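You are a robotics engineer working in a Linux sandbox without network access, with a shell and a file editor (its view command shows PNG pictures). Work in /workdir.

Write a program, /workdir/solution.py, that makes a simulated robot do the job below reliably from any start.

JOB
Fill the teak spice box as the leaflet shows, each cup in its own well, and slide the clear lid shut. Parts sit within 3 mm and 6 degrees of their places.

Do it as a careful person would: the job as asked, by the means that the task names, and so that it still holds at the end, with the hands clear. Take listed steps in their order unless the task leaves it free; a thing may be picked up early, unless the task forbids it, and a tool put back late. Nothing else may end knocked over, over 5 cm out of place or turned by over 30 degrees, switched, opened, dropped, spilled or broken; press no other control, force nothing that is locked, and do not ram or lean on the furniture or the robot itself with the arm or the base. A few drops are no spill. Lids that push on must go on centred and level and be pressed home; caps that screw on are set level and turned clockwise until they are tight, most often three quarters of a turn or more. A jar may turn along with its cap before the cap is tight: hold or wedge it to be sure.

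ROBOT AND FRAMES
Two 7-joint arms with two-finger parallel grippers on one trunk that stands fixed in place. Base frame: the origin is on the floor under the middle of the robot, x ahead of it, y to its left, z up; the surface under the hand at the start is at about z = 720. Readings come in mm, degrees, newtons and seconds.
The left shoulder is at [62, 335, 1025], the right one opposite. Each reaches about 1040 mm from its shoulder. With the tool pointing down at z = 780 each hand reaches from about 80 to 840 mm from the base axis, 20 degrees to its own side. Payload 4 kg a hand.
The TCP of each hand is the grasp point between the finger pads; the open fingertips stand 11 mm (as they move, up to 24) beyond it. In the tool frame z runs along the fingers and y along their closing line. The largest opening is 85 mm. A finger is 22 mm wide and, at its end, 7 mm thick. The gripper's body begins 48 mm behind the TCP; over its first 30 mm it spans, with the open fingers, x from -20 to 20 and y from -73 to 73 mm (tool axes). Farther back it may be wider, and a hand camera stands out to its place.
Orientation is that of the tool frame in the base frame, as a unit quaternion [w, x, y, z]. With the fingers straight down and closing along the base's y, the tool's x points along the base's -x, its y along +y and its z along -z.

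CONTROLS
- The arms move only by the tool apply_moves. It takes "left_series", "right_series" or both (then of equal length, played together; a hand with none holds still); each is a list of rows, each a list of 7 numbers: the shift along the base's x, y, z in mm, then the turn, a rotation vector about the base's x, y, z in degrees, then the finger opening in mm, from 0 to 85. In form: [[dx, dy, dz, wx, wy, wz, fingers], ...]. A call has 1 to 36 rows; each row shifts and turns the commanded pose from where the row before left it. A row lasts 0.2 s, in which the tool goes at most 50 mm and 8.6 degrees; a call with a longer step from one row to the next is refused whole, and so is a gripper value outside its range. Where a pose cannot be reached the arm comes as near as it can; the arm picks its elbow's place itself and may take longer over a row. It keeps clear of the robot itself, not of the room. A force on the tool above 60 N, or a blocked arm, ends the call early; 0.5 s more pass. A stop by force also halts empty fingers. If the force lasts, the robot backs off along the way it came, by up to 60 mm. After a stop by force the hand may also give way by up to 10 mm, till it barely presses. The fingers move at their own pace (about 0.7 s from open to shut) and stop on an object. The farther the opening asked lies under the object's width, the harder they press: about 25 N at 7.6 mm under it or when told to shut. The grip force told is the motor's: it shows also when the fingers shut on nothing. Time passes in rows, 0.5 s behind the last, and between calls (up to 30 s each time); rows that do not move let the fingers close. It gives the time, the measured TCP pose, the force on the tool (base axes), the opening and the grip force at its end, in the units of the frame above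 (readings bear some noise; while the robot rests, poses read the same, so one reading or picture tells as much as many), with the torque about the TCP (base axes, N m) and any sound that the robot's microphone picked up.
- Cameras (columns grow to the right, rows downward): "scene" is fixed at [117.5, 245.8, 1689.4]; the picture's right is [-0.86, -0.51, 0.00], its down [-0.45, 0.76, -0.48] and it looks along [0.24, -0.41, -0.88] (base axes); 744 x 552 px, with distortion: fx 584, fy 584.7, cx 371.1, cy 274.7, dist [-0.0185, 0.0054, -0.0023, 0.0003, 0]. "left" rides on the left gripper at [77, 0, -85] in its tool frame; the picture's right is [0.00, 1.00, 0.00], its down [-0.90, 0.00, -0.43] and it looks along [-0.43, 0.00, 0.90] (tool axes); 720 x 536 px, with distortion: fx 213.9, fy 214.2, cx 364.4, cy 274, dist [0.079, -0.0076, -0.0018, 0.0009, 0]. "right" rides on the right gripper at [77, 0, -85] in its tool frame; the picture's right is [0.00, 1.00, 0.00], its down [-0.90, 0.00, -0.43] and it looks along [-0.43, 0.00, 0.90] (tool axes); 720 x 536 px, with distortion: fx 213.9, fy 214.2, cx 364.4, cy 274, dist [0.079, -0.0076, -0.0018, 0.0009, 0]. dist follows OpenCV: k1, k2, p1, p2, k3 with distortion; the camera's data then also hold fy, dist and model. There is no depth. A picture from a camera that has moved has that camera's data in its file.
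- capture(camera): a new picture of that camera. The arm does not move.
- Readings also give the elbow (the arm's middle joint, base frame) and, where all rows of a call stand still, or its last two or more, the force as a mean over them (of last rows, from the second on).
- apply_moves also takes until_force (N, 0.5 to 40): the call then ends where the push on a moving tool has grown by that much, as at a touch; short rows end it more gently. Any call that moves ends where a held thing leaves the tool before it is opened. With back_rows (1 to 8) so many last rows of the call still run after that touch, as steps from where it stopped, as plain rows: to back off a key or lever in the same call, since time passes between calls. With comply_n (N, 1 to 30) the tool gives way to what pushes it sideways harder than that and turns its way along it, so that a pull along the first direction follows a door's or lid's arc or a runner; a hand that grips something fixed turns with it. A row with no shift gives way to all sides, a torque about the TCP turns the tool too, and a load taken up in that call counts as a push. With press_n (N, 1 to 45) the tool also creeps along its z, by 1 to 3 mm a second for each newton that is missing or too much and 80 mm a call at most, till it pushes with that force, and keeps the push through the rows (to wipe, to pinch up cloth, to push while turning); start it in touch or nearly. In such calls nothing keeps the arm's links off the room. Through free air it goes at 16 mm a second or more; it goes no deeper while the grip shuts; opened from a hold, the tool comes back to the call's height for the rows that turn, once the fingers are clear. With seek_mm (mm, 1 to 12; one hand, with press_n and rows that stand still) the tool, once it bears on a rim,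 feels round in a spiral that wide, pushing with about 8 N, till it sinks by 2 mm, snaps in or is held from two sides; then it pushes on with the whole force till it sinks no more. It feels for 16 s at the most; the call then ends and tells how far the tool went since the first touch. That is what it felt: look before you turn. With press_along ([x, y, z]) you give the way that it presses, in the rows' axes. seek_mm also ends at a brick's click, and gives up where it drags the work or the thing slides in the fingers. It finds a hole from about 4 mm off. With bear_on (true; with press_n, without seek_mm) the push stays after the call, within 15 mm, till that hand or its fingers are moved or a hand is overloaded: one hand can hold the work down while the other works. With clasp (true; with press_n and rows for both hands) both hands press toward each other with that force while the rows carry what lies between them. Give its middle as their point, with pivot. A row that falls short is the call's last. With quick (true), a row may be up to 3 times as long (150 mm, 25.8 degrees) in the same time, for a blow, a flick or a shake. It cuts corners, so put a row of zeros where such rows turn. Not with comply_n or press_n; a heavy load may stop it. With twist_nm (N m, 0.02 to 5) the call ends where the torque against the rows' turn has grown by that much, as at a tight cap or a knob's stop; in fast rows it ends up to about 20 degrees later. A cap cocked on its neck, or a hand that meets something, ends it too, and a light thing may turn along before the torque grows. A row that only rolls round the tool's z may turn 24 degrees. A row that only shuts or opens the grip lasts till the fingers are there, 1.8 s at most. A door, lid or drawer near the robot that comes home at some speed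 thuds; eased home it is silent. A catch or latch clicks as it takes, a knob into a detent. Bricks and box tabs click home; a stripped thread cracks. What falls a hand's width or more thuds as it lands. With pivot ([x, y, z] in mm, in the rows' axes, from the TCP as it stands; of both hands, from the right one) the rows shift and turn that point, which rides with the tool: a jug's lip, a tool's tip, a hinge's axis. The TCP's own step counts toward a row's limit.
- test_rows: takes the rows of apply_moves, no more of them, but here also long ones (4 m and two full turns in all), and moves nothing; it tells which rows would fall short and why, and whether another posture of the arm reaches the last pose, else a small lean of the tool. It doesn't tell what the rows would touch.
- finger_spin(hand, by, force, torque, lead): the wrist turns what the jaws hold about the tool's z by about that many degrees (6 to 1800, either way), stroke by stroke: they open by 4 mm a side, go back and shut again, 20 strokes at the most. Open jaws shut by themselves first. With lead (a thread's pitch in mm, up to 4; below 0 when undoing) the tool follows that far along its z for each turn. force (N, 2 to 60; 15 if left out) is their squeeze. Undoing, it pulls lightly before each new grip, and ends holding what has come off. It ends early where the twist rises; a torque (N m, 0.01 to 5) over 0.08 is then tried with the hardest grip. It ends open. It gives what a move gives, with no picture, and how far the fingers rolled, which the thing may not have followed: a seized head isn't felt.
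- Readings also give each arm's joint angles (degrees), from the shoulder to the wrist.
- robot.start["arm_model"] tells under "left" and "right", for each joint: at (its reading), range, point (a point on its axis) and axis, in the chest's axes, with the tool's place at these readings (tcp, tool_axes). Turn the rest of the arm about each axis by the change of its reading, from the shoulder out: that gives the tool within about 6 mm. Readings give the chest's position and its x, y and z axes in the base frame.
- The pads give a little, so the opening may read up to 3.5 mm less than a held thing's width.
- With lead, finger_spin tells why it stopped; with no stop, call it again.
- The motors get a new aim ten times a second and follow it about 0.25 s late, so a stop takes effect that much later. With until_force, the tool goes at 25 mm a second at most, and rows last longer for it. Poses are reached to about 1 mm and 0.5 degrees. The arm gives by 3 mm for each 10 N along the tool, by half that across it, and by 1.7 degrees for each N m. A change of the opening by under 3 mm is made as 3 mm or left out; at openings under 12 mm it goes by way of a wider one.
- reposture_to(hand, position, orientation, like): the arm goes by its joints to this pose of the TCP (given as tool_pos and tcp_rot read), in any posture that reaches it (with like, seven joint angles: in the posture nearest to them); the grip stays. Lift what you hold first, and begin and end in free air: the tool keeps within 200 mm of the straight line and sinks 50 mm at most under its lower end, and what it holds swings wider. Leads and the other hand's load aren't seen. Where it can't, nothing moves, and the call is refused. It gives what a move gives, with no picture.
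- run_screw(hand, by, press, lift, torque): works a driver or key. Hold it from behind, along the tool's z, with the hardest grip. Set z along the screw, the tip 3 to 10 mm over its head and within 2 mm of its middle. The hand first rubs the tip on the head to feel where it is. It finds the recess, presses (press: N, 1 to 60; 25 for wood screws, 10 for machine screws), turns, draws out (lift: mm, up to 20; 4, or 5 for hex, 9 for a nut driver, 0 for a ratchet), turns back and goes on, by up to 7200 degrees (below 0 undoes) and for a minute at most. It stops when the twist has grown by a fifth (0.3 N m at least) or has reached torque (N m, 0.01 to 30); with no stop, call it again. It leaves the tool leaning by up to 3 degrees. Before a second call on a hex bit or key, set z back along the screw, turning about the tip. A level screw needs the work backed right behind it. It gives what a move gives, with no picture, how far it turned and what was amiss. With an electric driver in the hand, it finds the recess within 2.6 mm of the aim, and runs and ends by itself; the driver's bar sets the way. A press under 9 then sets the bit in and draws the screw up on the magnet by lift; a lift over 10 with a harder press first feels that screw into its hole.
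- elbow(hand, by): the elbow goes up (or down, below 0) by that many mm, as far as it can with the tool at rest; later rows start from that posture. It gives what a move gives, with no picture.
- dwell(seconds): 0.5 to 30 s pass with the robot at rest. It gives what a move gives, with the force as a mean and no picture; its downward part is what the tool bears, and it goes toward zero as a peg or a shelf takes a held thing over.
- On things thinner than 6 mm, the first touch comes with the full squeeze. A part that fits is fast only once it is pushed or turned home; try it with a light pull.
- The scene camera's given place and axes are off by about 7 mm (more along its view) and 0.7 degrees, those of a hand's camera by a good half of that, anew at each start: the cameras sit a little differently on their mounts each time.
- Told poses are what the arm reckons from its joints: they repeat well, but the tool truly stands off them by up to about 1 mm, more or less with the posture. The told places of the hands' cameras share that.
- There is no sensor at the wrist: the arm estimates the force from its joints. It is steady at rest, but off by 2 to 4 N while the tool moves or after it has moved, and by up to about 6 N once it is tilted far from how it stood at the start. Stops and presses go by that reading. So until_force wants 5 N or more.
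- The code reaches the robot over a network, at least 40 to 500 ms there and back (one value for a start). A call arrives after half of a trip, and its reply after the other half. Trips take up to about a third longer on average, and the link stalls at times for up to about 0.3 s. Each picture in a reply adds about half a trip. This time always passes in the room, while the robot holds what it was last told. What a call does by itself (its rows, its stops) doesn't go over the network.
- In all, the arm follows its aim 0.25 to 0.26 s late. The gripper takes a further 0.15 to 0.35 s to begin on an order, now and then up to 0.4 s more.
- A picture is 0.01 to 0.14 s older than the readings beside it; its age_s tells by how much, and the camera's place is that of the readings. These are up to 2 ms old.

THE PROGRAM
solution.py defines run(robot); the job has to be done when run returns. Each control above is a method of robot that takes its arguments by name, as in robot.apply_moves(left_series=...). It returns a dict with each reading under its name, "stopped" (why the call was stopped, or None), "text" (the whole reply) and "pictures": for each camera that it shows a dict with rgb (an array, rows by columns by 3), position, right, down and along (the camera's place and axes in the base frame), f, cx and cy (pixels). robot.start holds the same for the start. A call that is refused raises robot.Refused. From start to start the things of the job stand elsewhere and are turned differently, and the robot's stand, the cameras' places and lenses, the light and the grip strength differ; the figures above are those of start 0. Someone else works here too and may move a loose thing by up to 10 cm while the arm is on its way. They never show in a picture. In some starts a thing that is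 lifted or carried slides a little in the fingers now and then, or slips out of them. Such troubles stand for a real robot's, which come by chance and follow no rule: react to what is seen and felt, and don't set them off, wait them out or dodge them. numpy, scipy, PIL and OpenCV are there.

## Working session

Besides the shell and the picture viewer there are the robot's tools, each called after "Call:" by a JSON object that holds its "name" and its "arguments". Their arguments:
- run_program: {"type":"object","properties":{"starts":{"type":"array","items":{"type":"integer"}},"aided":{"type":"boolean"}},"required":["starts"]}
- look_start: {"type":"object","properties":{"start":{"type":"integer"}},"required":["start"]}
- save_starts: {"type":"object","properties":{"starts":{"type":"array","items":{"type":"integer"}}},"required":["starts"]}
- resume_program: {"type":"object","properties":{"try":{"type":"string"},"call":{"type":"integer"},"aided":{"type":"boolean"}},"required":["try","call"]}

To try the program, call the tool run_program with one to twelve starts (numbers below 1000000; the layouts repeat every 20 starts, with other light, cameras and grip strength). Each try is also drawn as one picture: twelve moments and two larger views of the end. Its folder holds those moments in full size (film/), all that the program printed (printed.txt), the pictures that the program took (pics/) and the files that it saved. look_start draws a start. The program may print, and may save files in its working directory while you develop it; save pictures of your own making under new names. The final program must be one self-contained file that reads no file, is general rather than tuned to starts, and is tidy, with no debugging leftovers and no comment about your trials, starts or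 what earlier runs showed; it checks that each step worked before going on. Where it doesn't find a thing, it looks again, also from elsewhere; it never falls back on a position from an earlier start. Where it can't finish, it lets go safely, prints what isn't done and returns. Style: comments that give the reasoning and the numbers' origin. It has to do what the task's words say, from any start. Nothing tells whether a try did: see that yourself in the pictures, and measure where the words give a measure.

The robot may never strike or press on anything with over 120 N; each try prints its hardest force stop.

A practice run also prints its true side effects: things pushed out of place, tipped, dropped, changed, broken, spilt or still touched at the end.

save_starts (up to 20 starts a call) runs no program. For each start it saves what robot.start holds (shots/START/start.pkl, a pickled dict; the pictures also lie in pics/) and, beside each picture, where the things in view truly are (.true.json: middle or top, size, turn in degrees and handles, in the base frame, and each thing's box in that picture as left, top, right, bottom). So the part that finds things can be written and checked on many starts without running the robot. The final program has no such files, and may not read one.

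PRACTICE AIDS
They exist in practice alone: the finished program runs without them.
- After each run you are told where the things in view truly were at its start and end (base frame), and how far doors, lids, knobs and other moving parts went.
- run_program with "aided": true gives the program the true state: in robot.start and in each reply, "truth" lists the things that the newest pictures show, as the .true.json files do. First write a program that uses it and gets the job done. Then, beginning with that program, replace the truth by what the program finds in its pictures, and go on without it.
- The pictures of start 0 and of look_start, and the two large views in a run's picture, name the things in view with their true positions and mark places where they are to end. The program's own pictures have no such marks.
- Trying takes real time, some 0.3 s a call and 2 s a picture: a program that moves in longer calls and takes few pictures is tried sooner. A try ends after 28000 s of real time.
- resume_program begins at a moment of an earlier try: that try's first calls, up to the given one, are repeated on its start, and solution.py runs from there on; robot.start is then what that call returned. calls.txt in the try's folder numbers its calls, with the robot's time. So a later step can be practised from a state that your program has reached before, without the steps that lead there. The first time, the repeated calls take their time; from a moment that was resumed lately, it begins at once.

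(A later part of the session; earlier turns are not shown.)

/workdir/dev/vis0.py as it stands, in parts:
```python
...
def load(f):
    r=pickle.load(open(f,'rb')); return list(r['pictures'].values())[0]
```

View /workdir/tmp/v.png

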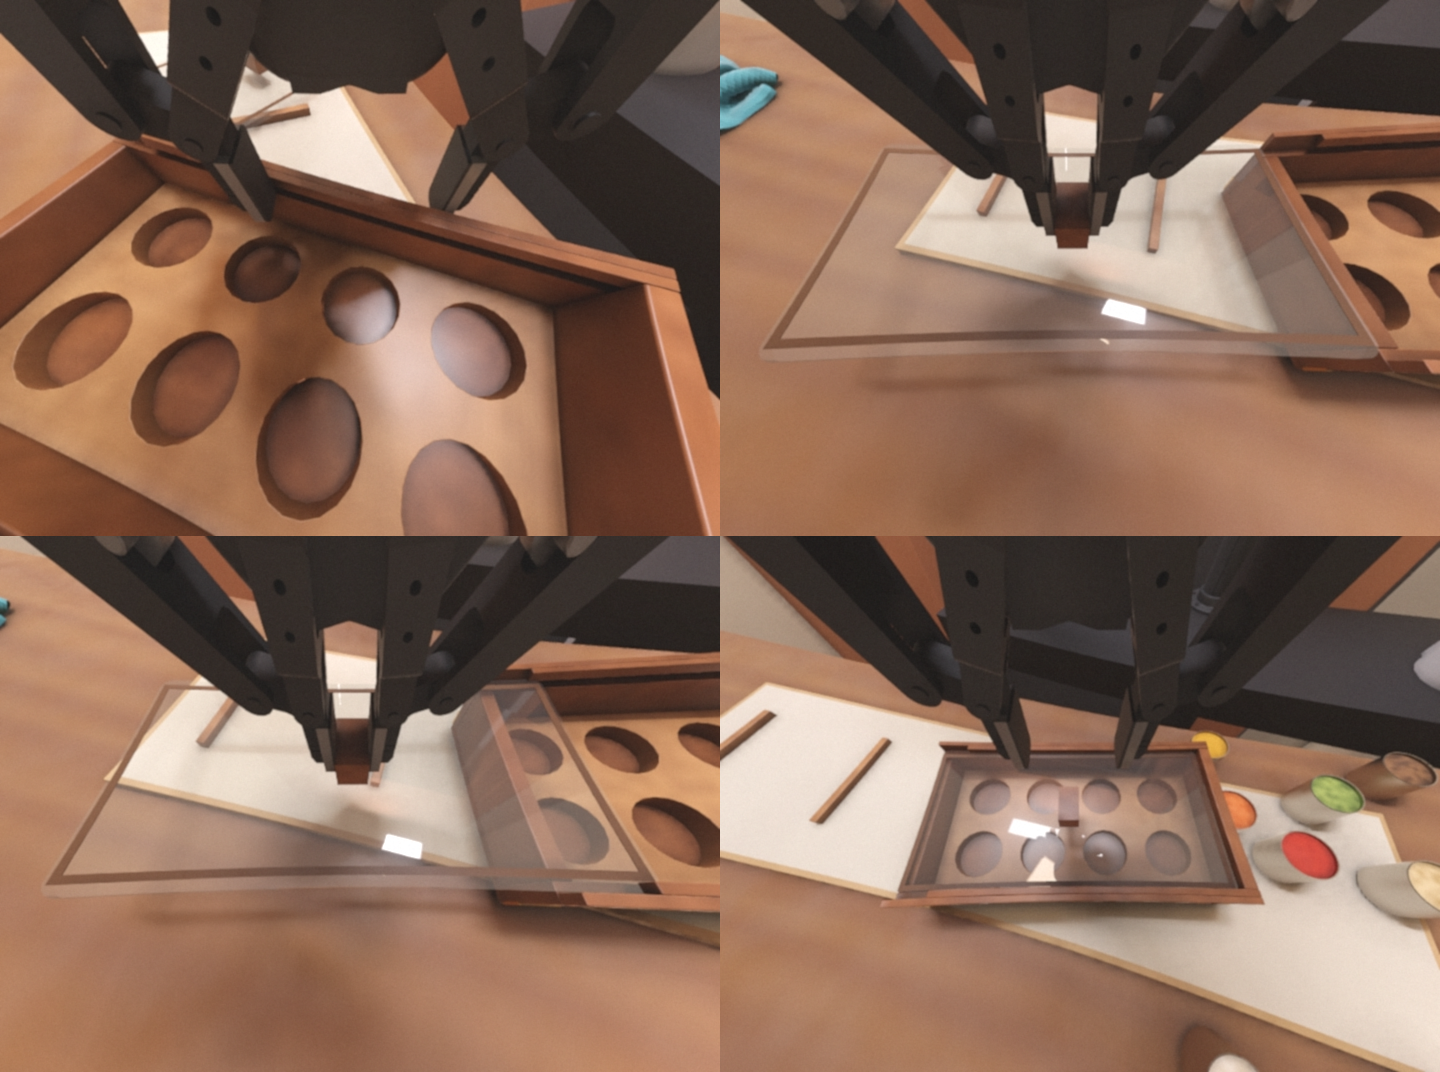

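```bash
cd /workdir/dev; cat > p1_core.py <<'EOF'
"""Fill the teak spice box as the leaflet shows and slide its clear lid shut.

The hand cameras find everything by fitting edge models to their pictures. Each cup is looked
at, picked up, measured again in the fingers and set into its well, in the leaflet's order.
Where the lid has no room to run in, the box is turned for it and turned back afterwards.

Units are mm, degrees and newtons. A pose is a 4 x 4 matrix, in the base frame unless it is
said to be in another. The sizes of the things were measured in close-up pictures.
"""
import itertools

import cv2
import numpy as np
from numpy.linalg import inv, norm
from scipy.ndimage import maximum_filter
from scipy.optimize import least_squares, linear_sum_assignment
from scipy.spatial.transform import Rotation

# ---------------------------------------------------------------------------- the things

TABLE_Z = 720.0

# The board: origin in the middle of its top; the two sticks for the lid lie on its +x half.
BOARD_X, BOARD_Y, BOARD_THICK = 410.0, 110.0, 8.6

# The box: origin in the middle of its underside, +x toward the end where the lid runs in.
BOX_X, BOX_Y, BOX_TOP, WALL = 141.0, 77.0, 60.0, 10.0
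FLOOR_Z, TRAY_Z, WELL_R = 8.0, 20.0, 22.7
SHELF_Z = 48.0    # the lid slides at this height, between two fences ...
FENCE_Y = 72.0
LIP_END = 111.0   # ... and from here on under two lips, 6 mm above the shelf.

# The leaflet shows the lid's end at the right. Its steps 2 to 5 fill the back row from left to
# right and then the front row; this is their order, with each well's place in the box.
WELLS = {"turmeric": (-96, 32), "mustard": (-32, 32), "chilli": (32, 32), "urad": (96, 32),
         "fennel": (-96, -32), "lentil": (-32, -32), "cumin": (32, -32), "coriander": (96, -32)}

# A cup: origin in the middle of its rim, +z out of its mouth.
CUP_R, CUP_HIGH = 22.0, 36.0

# The lid: origin in the middle of its underside, x along its length. The knob is in its middle.
LID_X, LID_Y, LID_THICK = 135.5, 71.0, 4.0
KNOB_X, KNOB_Y, KNOB_TOP = 9.0, 16.0, 24.0
LID_SHUT = LID_X - (BOX_X - WALL)  # the lid's x in the box when it meets the far wall


class Setback(Exception):
    """A step did not work; the caller looks again and tries anew."""


# ---------------------------------------------------------------------------- poses

UP = np.array([0.0, 0.0, 1.0])


def shift(x=0.0, y=0.0, z=0.0):
    pose = np.eye(4)
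    pose[:3, 3] = x, y, z
    return pose


def turn(x=0.0, y=0.0, z=0.0):
    """The pose that turns by this rotation vector."""
    pose = np.eye(4)
    pose[:3, :3] = cv2.Rodrigues(np.radians([x, y, z]))[0]
    return pose


POINTING_DOWN = turn(y=180)


def place(pose, points):
    return np.asarray(points, float) @ pose[:3, :3].T + pose[:3, 3]


def nudged(pose, by):
    """The pose shifted by by[:3] and turned by by[3:], both in its own axes."""
    return pose @ shift(*by[:3]) @ turn(*by[3:])


def turn_between(a, b):
    return Rotation.from_matrix(b[:3, :3] @ a[:3, :3].T).as_rotvec(degrees=True)


def apart(a, b):
    return norm(a[:3, 3] - b[:3, 3])


def angle(u, v):
    return np.degrees(np.arctan2(norm(np.cross(u, v)), np.dot(u, v)))


def wrapped(degrees, period=360.0):
    return (degrees + period / 2) % period - period / 2


def heading(vector):
    return np.degrees(np.arctan2(vector[1], vector[0]))


def yaw_of(pose):
    return heading(pose[:3, 0])


def lean_to(axis):
    """The shortest rotation vector that takes the vertical to this axis."""
    about = np.radians(heading(axis) + 90)
    return angle(UP, axis) * np.array([np.cos(about), np.sin(about), 0.0])


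def tool_pose(position, yaw, pitch=0.0):
    """Fingers down, the camera looking toward yaw, the fingers swung that way by pitch."""
    return shift(*position) @ turn(z=yaw) @ turn(y=-pitch) @ POINTING_DOWN


# ---------------------------------------------------------------------------- the gripper's shape

def fingertip(opening):
    """How far the tips stand beyond the TCP: they swing on 57 mm links, from 11 mm when open."""
    return np.sqrt(57.15 ** 2 - (opening / 2 - 4.9) ** 2) - 32.2


def prism(outline, half_x):
    """Points about 6 mm apart round a (y, z) outline, at both faces and halfway between."""
    corners = np.array(outline, float)
    rim = np.vstack([np.linspace(a, b, int(norm(b - a) / 6) + 1, endpoint=False)
                     for a, b in zip(corners, np.roll(corners, -1, 0))])
    return np.vstack([np.insert(rim, 0, x, axis=1) for x in (-half_x, 0, half_x)])


def gripper_parts(opening):
    """The convex parts of the gripper, each as points in the tool frame."""
    y, z = opening / 2, fingertip(opening)
    finger = [
        prism([(y, z), (y + 7, z), (y + 7, z - 38), (y, z - 38)], 11),                  # pad
        prism([(y + 7, z - 6), (y + 14, z - 7), (y + 14, z - 42), (y + 7, z - 42)], 7.5),  # its back
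        prism([(y + 2, z - 39), (y + 15, z - 39), (y + 33, z - 46), (y + 30, z - 56),
               (y + 2, z - 52)], 13.5),                                                 # knuckle
        prism([(y + 34, z - 48), (73, -92), (56, -92), (y + 20, z - 52)], 13.5),        # outer link
        prism([(y + 1, z - 42), (y + 8, z - 38), (y + 15, z - 46), (20, -82), (5, -76)], 19.5)]
    palm = prism([(-20, -46), (20, -46), (38, -70), (38, -140), (-38, -140), (-38, -70)], 20)
    return finger + [part * [1, -1, 1] for part in finger] + [palm]


# ---------------------------------------------------------------------------- pictures

class View:
    """A picture from a hand's camera, with where the camera and the tool stood."""

    def __init__(self, picture, hand):
        self.hand, self.tool, self.opening = hand, hand.pose, hand.opening
        self.rgb = picture["rgb"]
        self.focal = np.array([picture["f"], picture.get("fy", picture["f"])])
        self.middle = np.array([picture["cx"], picture["cy"]])
        self.dist = np.array(picture.get("dist", np.zeros(5)), float)
        self.told = shift(*picture["position"])
        axes = np.column_stack([picture[name] for name in ("right", "down", "along")])
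        self.told[:3, :3] = Rotation.from_matrix(axes).as_matrix()
        # In the logarithm an edge is as strong in shade as in light; the 25 keeps the grain
        # of the darkest parts from counting as edges.
        self.tone = cv2.GaussianBlur(np.log(self.rgb.astype(np.float32) + 25), (0, 0), 0.7)
        self.remount()

    def remount(self):
        """Take over the hand's camera calibration and mask what the gripper hides."""
        self.camera = nudged(self.told, self.hand.mount_error)
        hidden = np.zeros(self.rgb.shape[:2], np.uint8)
        for part in gripper_parts(self.opening):
            pixels = self.project(place(self.tool, part)).astype(np.int32)
            cv2.fillConvexPoly(hidden, cv2.convexHull(pixels), 1)
        hidden[[0, -1]] = hidden[:, [0, -1]] = 1
        self.clear = 1 - cv2.dilate(hidden, np.ones((7, 7), np.uint8))

    @property
    def eye(self):
        return self.camera[:3, 3]

    def project(self, points, camera=None):
        local = place(inv(self.camera if camera is None else camera), points)
        depth = np.maximum(local[..., 2], 1.0)
        x, y = local[..., 0] / depth, local[..., 1] / depth
        k1, k2, p1, p2, k3 = self.dist
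        r2 = np.minimum(x * x + y * y, 6.0)  # past the picture's corners the polynomial folds back
        gain = 1 + r2 * (k1 + r2 * (k2 + r2 * k3))
        bent = np.stack([x * gain + 2 * p1 * x * y + p2 * (r2 + 2 * x * x),
                         y * gain + 2 * p2 * x * y + p1 * (r2 + 2 * y * y)], -1)
        return np.clip(bent * self.focal + self.middle, -3000, 3000)

    def across(self, points, tangents):
        """The pixels of these edge points and the edges' normals in the picture."""
        pixels = self.project(points)
        along = self.project(points + 0.5 * tangents) - pixels
        along /= norm(along, axis=-1, keepdims=True) + 1e-9
        return pixels, along[..., ::-1] * [1, -1]

    def shows(self, pixels):
        return sample(self.clear, pixels, cv2.INTER_NEAREST) > 0


def sample(image, pixels, how=cv2.INTER_LINEAR):
    """The image's values at an array of pixels of any shape."""
    flat = pixels.reshape(-1, 2).astype(np.float32)
    rows = np.resize(flat, (len(flat) // 1024 + 1, 1024, 2))  # remap wants a map of modest sides
    values = cv2.remap(image, rows, None, how, borderMode=cv2.BORDER_REPLICATE)
    channels = image.shape[2:]
    return values.reshape(-1, *channels)[:len(flat)].reshape(pixels.shape[:-1] + channels)


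EOF
cat > p3_hand.py <<'EOF'
# ---------------------------------------------------------------------------- the hands

WIDE_OPEN = 85.0
# mm a row (0.2 s): empty, with a load, and next to things
BRISK, LADEN, GENTLE = 45.0, 25.0, 5.0
TOUCH = 6.0  # N; the force reading wanders by up to 4 N while the tool moves


class Hand:
    """One arm: its readings, the pose it was last told to take, and its camera."""

    def __init__(self, robot, side, readings):
        self.robot, self.side, self.readings = robot, side, readings
        arm = robot.start["arm_model"][side]
        joints = np.array(arm["point"])
        self.shoulder = joints[1] + robot.start["chest position"]
        self.wrist_back = norm(joints[5] - arm["tcp"])
        # 20 mm short of the stretched arm leaves the elbow bent by 27 degrees.
        self.span = norm(joints[3] - joints[1]) + norm(joints[5] - joints[3]) - 20
        self.roll_sense = -np.sign(np.dot(arm["axis"][6], arm["tool_axes"][2]))
        self.aim, self.grip = self.pose, WIDE_OPEN
        self.mount_error = np.zeros(6)

    @property
    def pose(self):
        w, x, y, z = self.readings[self.side + "_tcp_rot"]
        pose = shift(*self.readings[self.side + "_tool_pos"])
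        pose[:3, :3] = Rotation.from_quat([x, y, z, w]).as_matrix()
        return pose

    @property
    def opening(self):
        return self.readings[self.side + "_opening"]

    @property
    def force(self):
        return np.array(self.readings[self.side + "_ft_force"])

    def look(self):
        return View(self.robot.capture(camera=self.side)["pictures"][self.side], self)

    def wrist(self, pose):
        """From the shoulder to the wrist."""
        return pose[:3, 3] - self.wrist_back * pose[:3, 2] - self.shoulder

    def winding(self, pose):
        """The tool's yaw from the arm's own direction; the last joint's stops are at 0 and 360."""
        upright = turn(*-lean_to(-pose[:3, 2])) @ pose @ POINTING_DOWN
        return (yaw_of(upright) - heading(self.wrist(pose))) % 360

    def wound(self, position, winding, pitch=0.0):
        return tool_pose(position, heading(np.asarray(position) - self.shoulder) + winding, pitch)

    def reaches(self, pose):
        # Nearer than 290 mm to the shoulder's axis the hand would crowd its own arm.
        wrist = self.wrist(pose)
        nearest = min(norm(wrist[:2]), norm(pose[:2, 3] - self.shoulder[:2]))
        return (290 < norm(wrist) < self.span and nearest > 200
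                and 30 <= self.winding(pose) <= 330)

    def course(self, start, goal, step):
        """Poses from start to goal, one for each row, never across the last joint's stops."""
        def state(pose, winding):
            lean = lean_to(-pose[:3, 2])
            return np.array([*pose[:3, 3], *lean[:2], heading(self.wrist(pose)) + winding])

        first, last = self.winding(start), self.winding(goal)
        if not 29 < first < 331:
            # Close to the stops only the joint's reading tells on which side of them it is.
            joint = 180 + self.roll_sense * self.readings[self.side + "_joint angles"][6]
            first = joint + wrapped(first - joint)
        if abs(first + wrapped(last - first) - 180) < 205:  # the elbow makes up for a little
            last = first + wrapped(last - first)
        a, b = state(start, first), state(goal, last)
        rows = int(max(norm(b[:3] - a[:3]) / step, norm(b[3:] - a[3:]) / 7.0)) + 1
        return [shift(*s[:3]) @ turn(*s[3:5]) @ turn(z=s[5]) @ POINTING_DOWN
                for s in np.linspace(a, b, rows + 1)[1:]]

    def play(self, poses, **options):
        """Run through the poses; gives the reason if the robot stopped short."""
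        for first in range(0, len(poses), 36):
            rows = []
            for pose in poses[first:first + 36]:
                row = [*(pose[:3, 3] - self.aim[:3, 3]), *turn_between(self.aim, pose), self.grip]
                rows.append([float(number) for number in row])
                self.aim = pose
            try:
                reply = self.robot.apply_moves(**{self.side + "_series": rows}, **options)
            except self.robot.Refused as refusal:
                self.aim = self.pose
                raise Setback(f"a move was refused: {refusal}") from refusal
            self.readings.update(reply)
            if reply["stopped"]:
                self.aim = self.pose  # after a stop, rows count from where the tool got to
                return reply["stopped"]
        return None

    def move(self, goal, step=BRISK):
        """Go through free air; anything but arriving is a setback."""
        stopped = self.play(self.course(self.aim, goal, step))
        if stopped or apart(self.pose, goal) > 6 or norm(turn_between(self.pose, goal)) > 4:
            self.aim = self.pose
            raise Setback(f"the {self.side} hand did not arrive: {stopped or 'it fell short'}")

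    def feel(self, goal, force=TOUCH):
        """Go slowly and stop at a touch; tells whether there was one."""
        return self.play(self.course(self.aim, goal, GENTLE), until_force=force) is not None

    def set_grip(self, opening):
        self.grip = opening
        self.play([self.aim])


EOF
cat > rec.py <<'EOF'


_run = run
class _Rec:
    def __init__(s, r):
        s.r = r; s.start = r.start; s.Refused = r.Refused; s.log = [('start', {}, s.pack(r.start))]
    def pack(s, out):
        out = dict(out)
        if out.get('pictures'):
            out['pictures'] = {c: {**p, 'rgb': cv2.imencode('.png', p['rgb'])[1]} for c, p in out['pictures'].items()}
        return out
    def __getattr__(s, name):
        def f(**k):
            out = getattr(s.r, name)(**k); s.log.append((name, k, s.pack(out))); return out
        return f
def run(robot):
    import pickle
    r = _Rec(robot)
    try: _run(r)
    finally:
        for i in range(0, len(r.log), 100): pickle.dump(r.log[i:i+100], open(f'rec{i//100}.pkl', 'wb'))
EOF
cat > c1.py <<'EOF'
def run(robot):
    rd=dict(robot.start); L,R=Hand(robot,'left',rd),Hand(robot,'right',rd)
    T={t['name'].split()[0] if 'cup' in t['name'] else t['name'].split()[-1]:t for t in robot.start['truth']}
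    b=np.array(T['box']['centre']); l=np.array(T['lid']['centre'])
    R.move(R.wound([430,-470,1000],300,-10)); R.look()
    L.move(L.wound([430,150,1000],45,-10)); L.look()
    L.move(L.wound([430,b[1]+200,930],45,-10)); L.look()
    L.move(L.wound([300,430,1000],45))
    R.move(R.wound([430,b[1]+250,950],270,-10)); R.look()
    R.move(R.wound([b[0],b[1],910],200,-20)); R.look()
    R.move(R.wound([b[0],b[1],900],110,0)); R.look()
    for z in(110,45):
        P=[tool_pose([l[0],l[1],765+z],T['lid']['yaw']+s) for s in(-90,90)]
        R.grip=44.; R.move(min(P,key=lambda p:abs(R.winding(p)-180))); R.look()
    R.move(shift(z=60)@R.aim)
    rng=np.random.default_rng(int(b[0]))
    todo=sorted(WELLS,key=lambda s:-T[s]['tilt']-rng.random()-(s in('cumin','mustard','urad','coriander'))*.6)[:5]
    for H in(R,L):
        H.grip=58.; w=rng.uniform(40,110) if H is L else rng.uniform(230,320)
        for s in list(todo):
            c=np.array(T[s]['centre'])+[0,0,18]
            if not H.reaches(H.wound(c+[0,0,114],w)): continue
            todo.remove(s)
            H.move(H.wound(c+[0,0,114],w)); H.look()
            H.move(H.wound(c+[0,0,44],w)); H.look()
            H.move(H.wound(c+[0,0,114],w)); print('cup',s,H.side)
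        H.move(H.wound([300,-480 if H is R else 430,1000],w))
EOF
cat p1_core.py p3_hand.py c1.py rec.py > ../solution.py
```

```text
(no output)
```

Call:
{"name": "run_program", "arguments": {"starts": [23,26,29,32,36,38], "aided": true}}

```text
start 23: the program ran to its end; ended at 79 s after 45 calls; force stops 0; side effects: none; picture: runs/007_start23/film.png
truly, at the start (base frame, mm): teak spice box middle [451.0, -159.0, 759.0], turned -85.0 degrees; turmeric cup middle [395.0, 50.0, 747.0], turned 62.0 degrees; mustard cup middle [508.0, 230.0, 745.0], turned -74.0 degrees; chilli cup middle [501.0, 110.0, 747.0], turned -27.0 degrees; urad cup middle [608.0, -17.0, 738.0], turned 142.0 degrees; fennel cup middle [374.0, 195.0, 747.0], turned -103.0 degrees; lentil cup middle [283.0, -60.0, 738.0], turned -177.0 degrees; cumin cup middle [268.0, 201.0, 738.0], turned 162.0 degrees; coriander cup middle [428.0, 134.0, 747.0], turned 2.0 degrees; clear sliding lid middle [543.0, -459.0, 748.0], turned -42.0 degrees; spice box board middle [454.0, -194.0, 728.0], turned -85.0 degrees
truly, at the end (base frame, mm): teak spice box middle [451.0, -159.0, 759.0], turned -85.0 degrees; turmeric cup middle [395.0, 50.0, 747.0], turned 62.0 degrees; mustard cup middle [508.0, 230.0, 745.0], turned -74.0 degrees; chilli cup middle [501.0, 110.0, 747.0], turned -27.0 degrees; urad cup middle [608.0, -17.0, 738.0], turned 142.0 degrees; fennel cup middle [374.0, 195.0, 747.0], turned -103.0 degrees; lentil cup middle [283.0, -60.0, 738.0], turned -177.0 degrees; cumin cup middle [268.0, 201.0, 738.0], turned 162.0 degrees; coriander cup middle [428.0, 134.0, 747.0], turned 2.0 degrees; clear sliding lid middle [543.0, -459.0, 748.0], turned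 -42.0 degrees; spice box board middle [454.0, -194.0, 728.0], turned -85.0 degrees
cup urad right
cup chilli right
cup cumin right
cup coriander right
cup mustard left

start 26: the program ran to its end; ended at 74 s after 46 calls; force stops 0; side effects: none; picture: runs/007_start26/film.png
truly, at the start (base frame, mm): teak spice box middle [391.0, -200.0, 759.0], turned -93.0 degrees; turmeric cup middle [302.0, 14.0, 747.0], turned -21.0 degrees; mustard cup middle [471.0, 180.0, 745.0], turned 167.0 degrees; chilli cup middle [403.0, 72.0, 747.0], turned -93.0 degrees; urad cup middle [528.0, -304.0, 738.0], turned -1.0 degrees; fennel cup middle [300.0, 89.0, 747.0], turned -33.0 degrees; lentil cup middle [221.0, -123.0, 738.0], turned -166.0 degrees; cumin cup middle [470.0, 92.0, 747.0], turned 59.0 degrees; coriander cup middle [392.0, 135.0, 747.0], turned -169.0 degrees; clear sliding lid middle [326.0, -488.0, 746.0], turned -9.0 degrees; spice box board middle [389.0, -235.0, 728.0], turned -93.0 degrees; spice box leaflet middle [746.0, -221.0, 853.0], turned -91.0 degrees
truly, at the end (base frame, mm): teak spice box middle [391.0, -200.0, 759.0], turned -93.0 degrees; turmeric cup middle [302.0, 14.0, 747.0], turned -21.0 degrees; mustard cup middle [471.0, 180.0, 745.0], turned 167.0 degrees; chilli cup middle [403.0, 72.0, 747.0], turned -93.0 degrees; urad cup middle [528.0, -304.0, 738.0], turned -1.0 degrees; fennel cup middle [300.0, 89.0, 747.0], turned -33.0 degrees; lentil cup middle [221.0, -123.0, 738.0], turned -166.0 degrees; cumin cup middle [470.0, 92.0, 747.0], turned 59.0 degrees; coriander cup middle [392.0, 135.0, 747.0], turned -169.0 degrees; clear sliding lid middle [326.0, -488.0, 746.0], turned -9.0 degrees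; spice box board middle [389.0, -235.0, 728.0], turned -93.0 degrees
cup mustard right
cup urad right
cup cumin right
cup coriander right
cup fennel right

start 29: the program ran to its end; ended at 57 s after 45 calls; force stops 0; side effects: none; picture: runs/007_start29/film.png
truly, at the start (base frame, mm): teak spice box middle [458.0, -133.0, 759.0], turned -85.0 degrees; turmeric cup middle [319.0, -3.0, 743.0], turned 138.0 degrees; mustard cup middle [444.0, 211.0, 747.0], turned 109.0 degrees; chilli cup middle [509.0, 154.0, 747.0], turned 90.0 degrees; urad cup middle [610.0, 106.0, 738.0], turned -129.0 degrees; fennel cup middle [341.0, 97.0, 747.0], turned -94.0 degrees; lentil cup middle [439.0, 47.0, 747.0], turned -70.0 degrees; cumin cup middle [511.0, 258.0, 745.0], turned 5.0 degrees; coriander cup middle [284.0, 181.0, 738.0], turned 152.0 degrees; clear sliding lid middle [558.0, -440.0, 748.0], turned 128.0 degrees; spice box board middle [461.0, -168.0, 728.0], turned -85.0 degrees; spice box leaflet middle [782.0, -159.0, 853.0], turned -84.0 degrees
truly, at the end (base frame, mm): teak spice box middle [458.0, -133.0, 759.0], turned -85.0 degrees; turmeric cup middle [319.0, -3.0, 743.0], turned 138.0 degrees; mustard cup middle [444.0, 211.0, 747.0], turned 109.0 degrees; chilli cup middle [509.0, 154.0, 747.0], turned 90.0 degrees; urad cup middle [610.0, 106.0, 738.0], turned -129.0 degrees; fennel cup middle [341.0, 97.0, 747.0], turned -94.0 degrees; lentil cup middle [439.0, 47.0, 747.0], turned -70.0 degrees; cumin cup middle [511.0, 258.0, 745.0], turned 5.0 degrees; coriander cup middle [284.0, 181.0, 738.0], turned 152.0 degrees; clear sliding lid middle [558.0, -440.0, 748.0], turned 128.0 degrees; spice box board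 middle [461.0, -168.0, 728.0], turned -85.0 degrees
cup turmeric right
cup coriander right
cup fennel right
cup mustard right
cup cumin left

start 32: the program ran to its end; ended at 63 s after 45 calls; force stops 0; side effects: none; picture: runs/007_start32/film.png
truly, at the start (base frame, mm): teak spice box middle [456.0, -228.0, 759.0], turned 17.0 degrees; turmeric cup middle [360.0, -3.0, 747.0], turned -174.0 degrees; mustard cup middle [568.0, 178.0, 747.0], turned 33.0 degrees; chilli cup middle [477.0, 198.0, 743.0], turned 67.0 degrees; urad cup middle [503.0, -70.0, 747.0], turned -4.0 degrees; fennel cup middle [334.0, 186.0, 743.0], turned -13.0 degrees; lentil cup middle [467.0, -4.0, 747.0], turned 76.0 degrees; cumin cup middle [527.0, 109.0, 747.0], turned 169.0 degrees; coriander cup middle [377.0, 88.0, 747.0], turned 38.0 degrees; clear sliding lid middle [538.0, -542.0, 746.0], turned -106.0 degrees; spice box board middle [455.0, -225.0, 728.0], turned -91.0 degrees; spice box leaflet middle [799.0, -156.0, 853.0], turned -82.0 degrees
truly, at the end (base frame, mm): teak spice box middle [456.0, -228.0, 759.0], turned 17.0 degrees; turmeric cup middle [360.0, -3.0, 747.0], turned -174.0 degrees; mustard cup middle [568.0, 178.0, 747.0], turned 33.0 degrees; chilli cup middle [477.0, 198.0, 743.0], turned 67.0 degrees; urad cup middle [503.0, -70.0, 747.0], turned -4.0 degrees; fennel cup middle [334.0, 186.0, 743.0], turned -13.0 degrees; lentil cup middle [467.0, -4.0, 747.0], turned 76.0 degrees; cumin cup middle [527.0, 109.0, 747.0], turned 169.0 degrees; coriander cup middle [377.0, 88.0, 747.0], turned 38.0 degrees; clear sliding lid middle [538.0, -542.0, 746.0], turned -106.0 degrees; spice box board middle [455.0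, -225.0, 728.0], turned -91.0 degrees
cup chilli right
cup fennel right
cup coriander right
cup urad right
cup mustard left

start 36: the program ran to its end; ended at 76 s after 45 calls; force stops 0; side effects: none; picture: runs/007_start36/film.png
truly, at the start (base frame, mm): teak spice box middle [459.0, -136.0, 759.0], turned -84.0 degrees; turmeric cup middle [342.0, -175.0, 744.0], turned 101.0 degrees; mustard cup middle [286.0, 102.0, 738.0], turned -70.0 degrees; chilli cup middle [511.0, 255.0, 745.0], turned 69.0 degrees; urad cup middle [573.0, 22.0, 742.0], turned -59.0 degrees; fennel cup middle [535.0, 128.0, 747.0], turned 58.0 degrees; lentil cup middle [288.0, 14.0, 738.0], turned -100.0 degrees; cumin cup middle [269.0, 192.0, 738.0], turned -2.0 degrees; coriander cup middle [421.0, 209.0, 747.0], turned -84.0 degrees; clear sliding lid middle [451.0, -447.0, 745.0], turned 176.0 degrees; spice box board middle [463.0, -171.0, 728.0], turned -84.0 degrees; spice box leaflet middle [812.0, -212.0, 853.0], turned -94.0 degrees
truly, at the end (base frame, mm): teak spice box middle [459.0, -136.0, 759.0], turned -84.0 degrees; turmeric cup middle [342.0, -175.0, 744.0], turned 101.0 degrees; mustard cup middle [286.0, 102.0, 738.0], turned -70.0 degrees; chilli cup middle [511.0, 255.0, 745.0], turned 69.0 degrees; urad cup middle [573.0, 22.0, 742.0], turned -59.0 degrees; fennel cup middle [535.0, 128.0, 747.0], turned 58.0 degrees; lentil cup middle [288.0, 14.0, 738.0], turned -100.0 degrees; cumin cup middle [269.0, 192.0, 738.0], turned -2.0 degrees; coriander cup middle [421.0, 209.0, 747.0], turned -84.0 degrees; clear sliding lid middle [451.0, -447.0, 745.0], turned 176.0 degrees; spice box board middle [463.0, -171.0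, 728.0], turned -84.0 degrees
cup turmeric right
cup urad right
cup coriander right
cup mustard right
cup chilli left

start 38: the program ran to its end; ended at 68 s after 46 calls; force stops 0; side effects: none; picture: runs/007_start38/film.png
truly, at the start (base frame, mm): teak spice box middle [470.0, -95.0, 759.0], turned 178.0 degrees; turmeric cup middle [379.0, 65.0, 747.0], turned -116.0 degrees; mustard cup middle [551.0, 296.0, 745.0], turned -171.0 degrees; chilli cup middle [392.0, 258.0, 747.0], turned -155.0 degrees; urad cup middle [604.0, 63.0, 743.0], turned 2.0 degrees; fennel cup middle [327.0, 144.0, 738.0], turned 125.0 degrees; lentil cup middle [475.0, 99.0, 747.0], turned -83.0 degrees; cumin cup middle [532.0, 223.0, 747.0], turned 75.0 degrees; coriander cup middle [456.0, 248.0, 747.0], turned -83.0 degrees; clear sliding lid middle [600.0, -360.0, 747.0], turned -15.0 degrees; spice box board middle [503.0, -131.0, 728.0], turned -83.0 degrees
truly, at the end (base frame, mm): teak spice box middle [470.0, -95.0, 759.0], turned 178.0 degrees; turmeric cup middle [379.0, 65.0, 747.0], turned -116.0 degrees; mustard cup middle [631.0, 316.0, 738.0], turned 130.0 degrees; chilli cup middle [392.0, 258.0, 747.0], turned -155.0 degrees; urad cup middle [604.0, 63.0, 743.0], turned 2.0 degrees; fennel cup middle [327.0, 144.0, 738.0], turned 125.0 degrees; lentil cup middle [475.0, 99.0, 747.0], turned -83.0 degrees; cumin cup middle [532.0, 223.0, 747.0], turned 75.0 degrees; coriander cup middle [456.0, 248.0, 747.0], turned -83.0 degrees; clear sliding lid middle [600.0, -360.0, 747.0], turned -15.0 degrees
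cup urad right
cup lentil right
cup mustard left
cup coriander left
cup cumin left
```

```bash
cd /workdir/dev; cat > off.py <<'EOF'
import pickle,glob,json,os,sys,time
import numpy as np, cv2
np.set_printoptions(suppress=True,precision=2,linewidth=170)
src=''.join(open(f).read() for f in sorted(glob.glob('/workdir/dev/p[0-9]_*.py')))
open('/workdir/tmp/all.py','w').write(src)
exec(compile(src,'/workdir/tmp/all.py','exec'))
def unpack(o):
    o=dict(o)
    if o.get('pictures'): o['pictures']={c:{**p,'rgb':cv2.imdecode(p['rgb'],1)} for c,p in o['pictures'].items()}
    return o
def rec(d):
    log=[]
    for i in range(len(glob.glob(d+'/rec*.pkl'))): log+=pickle.load(open(f'{d}/rec{i}.pkl','rb'))
    return log
def short(tr): return {t['name'].split()[0] if 'cup' in t['name'] else t['name'].split()[-1]:t for t in tr}
def truth0(n):
    T={}
    for c in('scene','left','right'): T.update(short(json.load(open(f'/workdir/shots/{n%20}/pics/000_{c}.true.json'))['things']))
    T.setdefault('leaflet',dict(centre=[799,-156,853],yaw=-82)); return T
class Fake: pass
def views(d):
    log=rec(d); r=Fake(); r.start=unpack(log[0][2]); rd=dict(r.start); H={s:Hand(r,s,rd) for s in('left','right')}
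    V=[View(r.start['pictures'][s],H[s]) for s in H]
    for v in V: v.truth=short(r.start.get('truth',[])); v.call=0
    for i,(n,k,o) in enumerate(log[1:],1):
        if n=='capture':
            v=View(unpack(o)['pictures'][k['camera']],H[k['camera']]); v.truth=short(o.get('truth',[])); v.call=i; V.append(v)
        else: rd.update(o)
    return V,H
def shot(n):
    r=Fake(); r.start=pickle.load(open(f'/workdir/shots/{n}/start.pkl','rb')); rd=dict(r.start); H={s:Hand(r,s,rd) for s in('left','right')}
    return [View(r.start['pictures'][s],H[s]) for s in H],H
def num(d): return int(d.split('start')[-1].split('_')[0].strip('/'))
def draw(v,pts=(),box=None,sc=1,mask=False,g=1):
    im=((v.rgb[...,::-1]/255.)**g*255).astype(np.uint8).copy(); x0=y0=0
    if mask: im[cv2.morphologyEx(v.clear,cv2.MORPH_GRADIENT,np.ones((2,2),np.uint8))>0]=(0,255,0)
    if box is not None:
        x0,y0,w,h=[int(b) for b in box]; im=cv2.warpAffine(im,np.float32([[1,0,-x0],[0,1,-y0]]),(w,h))
    im=cv2.resize(im,None,fx=sc,fy=sc,interpolation=cv2.INTER_CUBIC if sc>1 else cv2.INTER_AREA)
    for P,c in zip(pts,[(0,255,0),(255,0,255),(255,255,0),(0,255,255),(255,0,0)]*9):
        for u in (v.project(P).reshape(-1,2)-[x0,y0]+.5)*sc-.5: cv2.circle(im,(int(round(u[0])),int(round(u[1]))),1,c,-1)
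    return np.ascontiguousarray(im[::-1,::-1])
def sheet(ims,nc,out='/workdir/tmp/v.png',labels=None):
    ims=[i.copy() for i in ims]
    for i,l in zip(ims,labels or []): cv2.putText(i,str(l),(3,12),0,.42,(0,255,255))
    while len(ims)%nc: ims.append(ims[0]*0)
    cv2.imwrite(out,np.vstack([np.hstack(ims[i:i+nc]) for i in range(0,len(ims),nc)]))
EOF
python3 -c "
from off import *
V,H=views('../runs/007_start36')
sheet([draw(v,mask=True,sc=.66) for v in V[2:11]],3)
print(open('../runs/007_start36/calls.txt').read().replace(' s apply_moves','').replace(' s capture','c').replace('\n',' | '))
"
```

```text
1 3.9 | 2 4.3c | 3 6.4 | 4 6.8c | 5 8.5 | 6 8.8c | 7 11.9 | 8 16.3 | 9 16.7c | 10 21.4 | 11 21.7c | 12 25.6 | 13 26.0c | 14 28.7 | 15 29.1c | 16 30.6 | 17 31.0c | 18 32.5 | 19 38.9 | 20 39.4c | 21 40.9 | 22 41.2c | 23 42.7 | 24 45.8 | 25 46.2c | 26 48.4 | 27 48.8c | 28 50.3 | 29 52.4 | 30 52.8c | 31 54.2 | 32 54.6c | 33 56.3 | 34 58.0 | 35 58.4c | 36 59.9 | 37 60.3c | 38 62.0 | 39 65.6 | 40 68.7 | 41 69.0c | 42 71.2 | 43 71.6c | 44 73.9 | 45 76.3 | 
```

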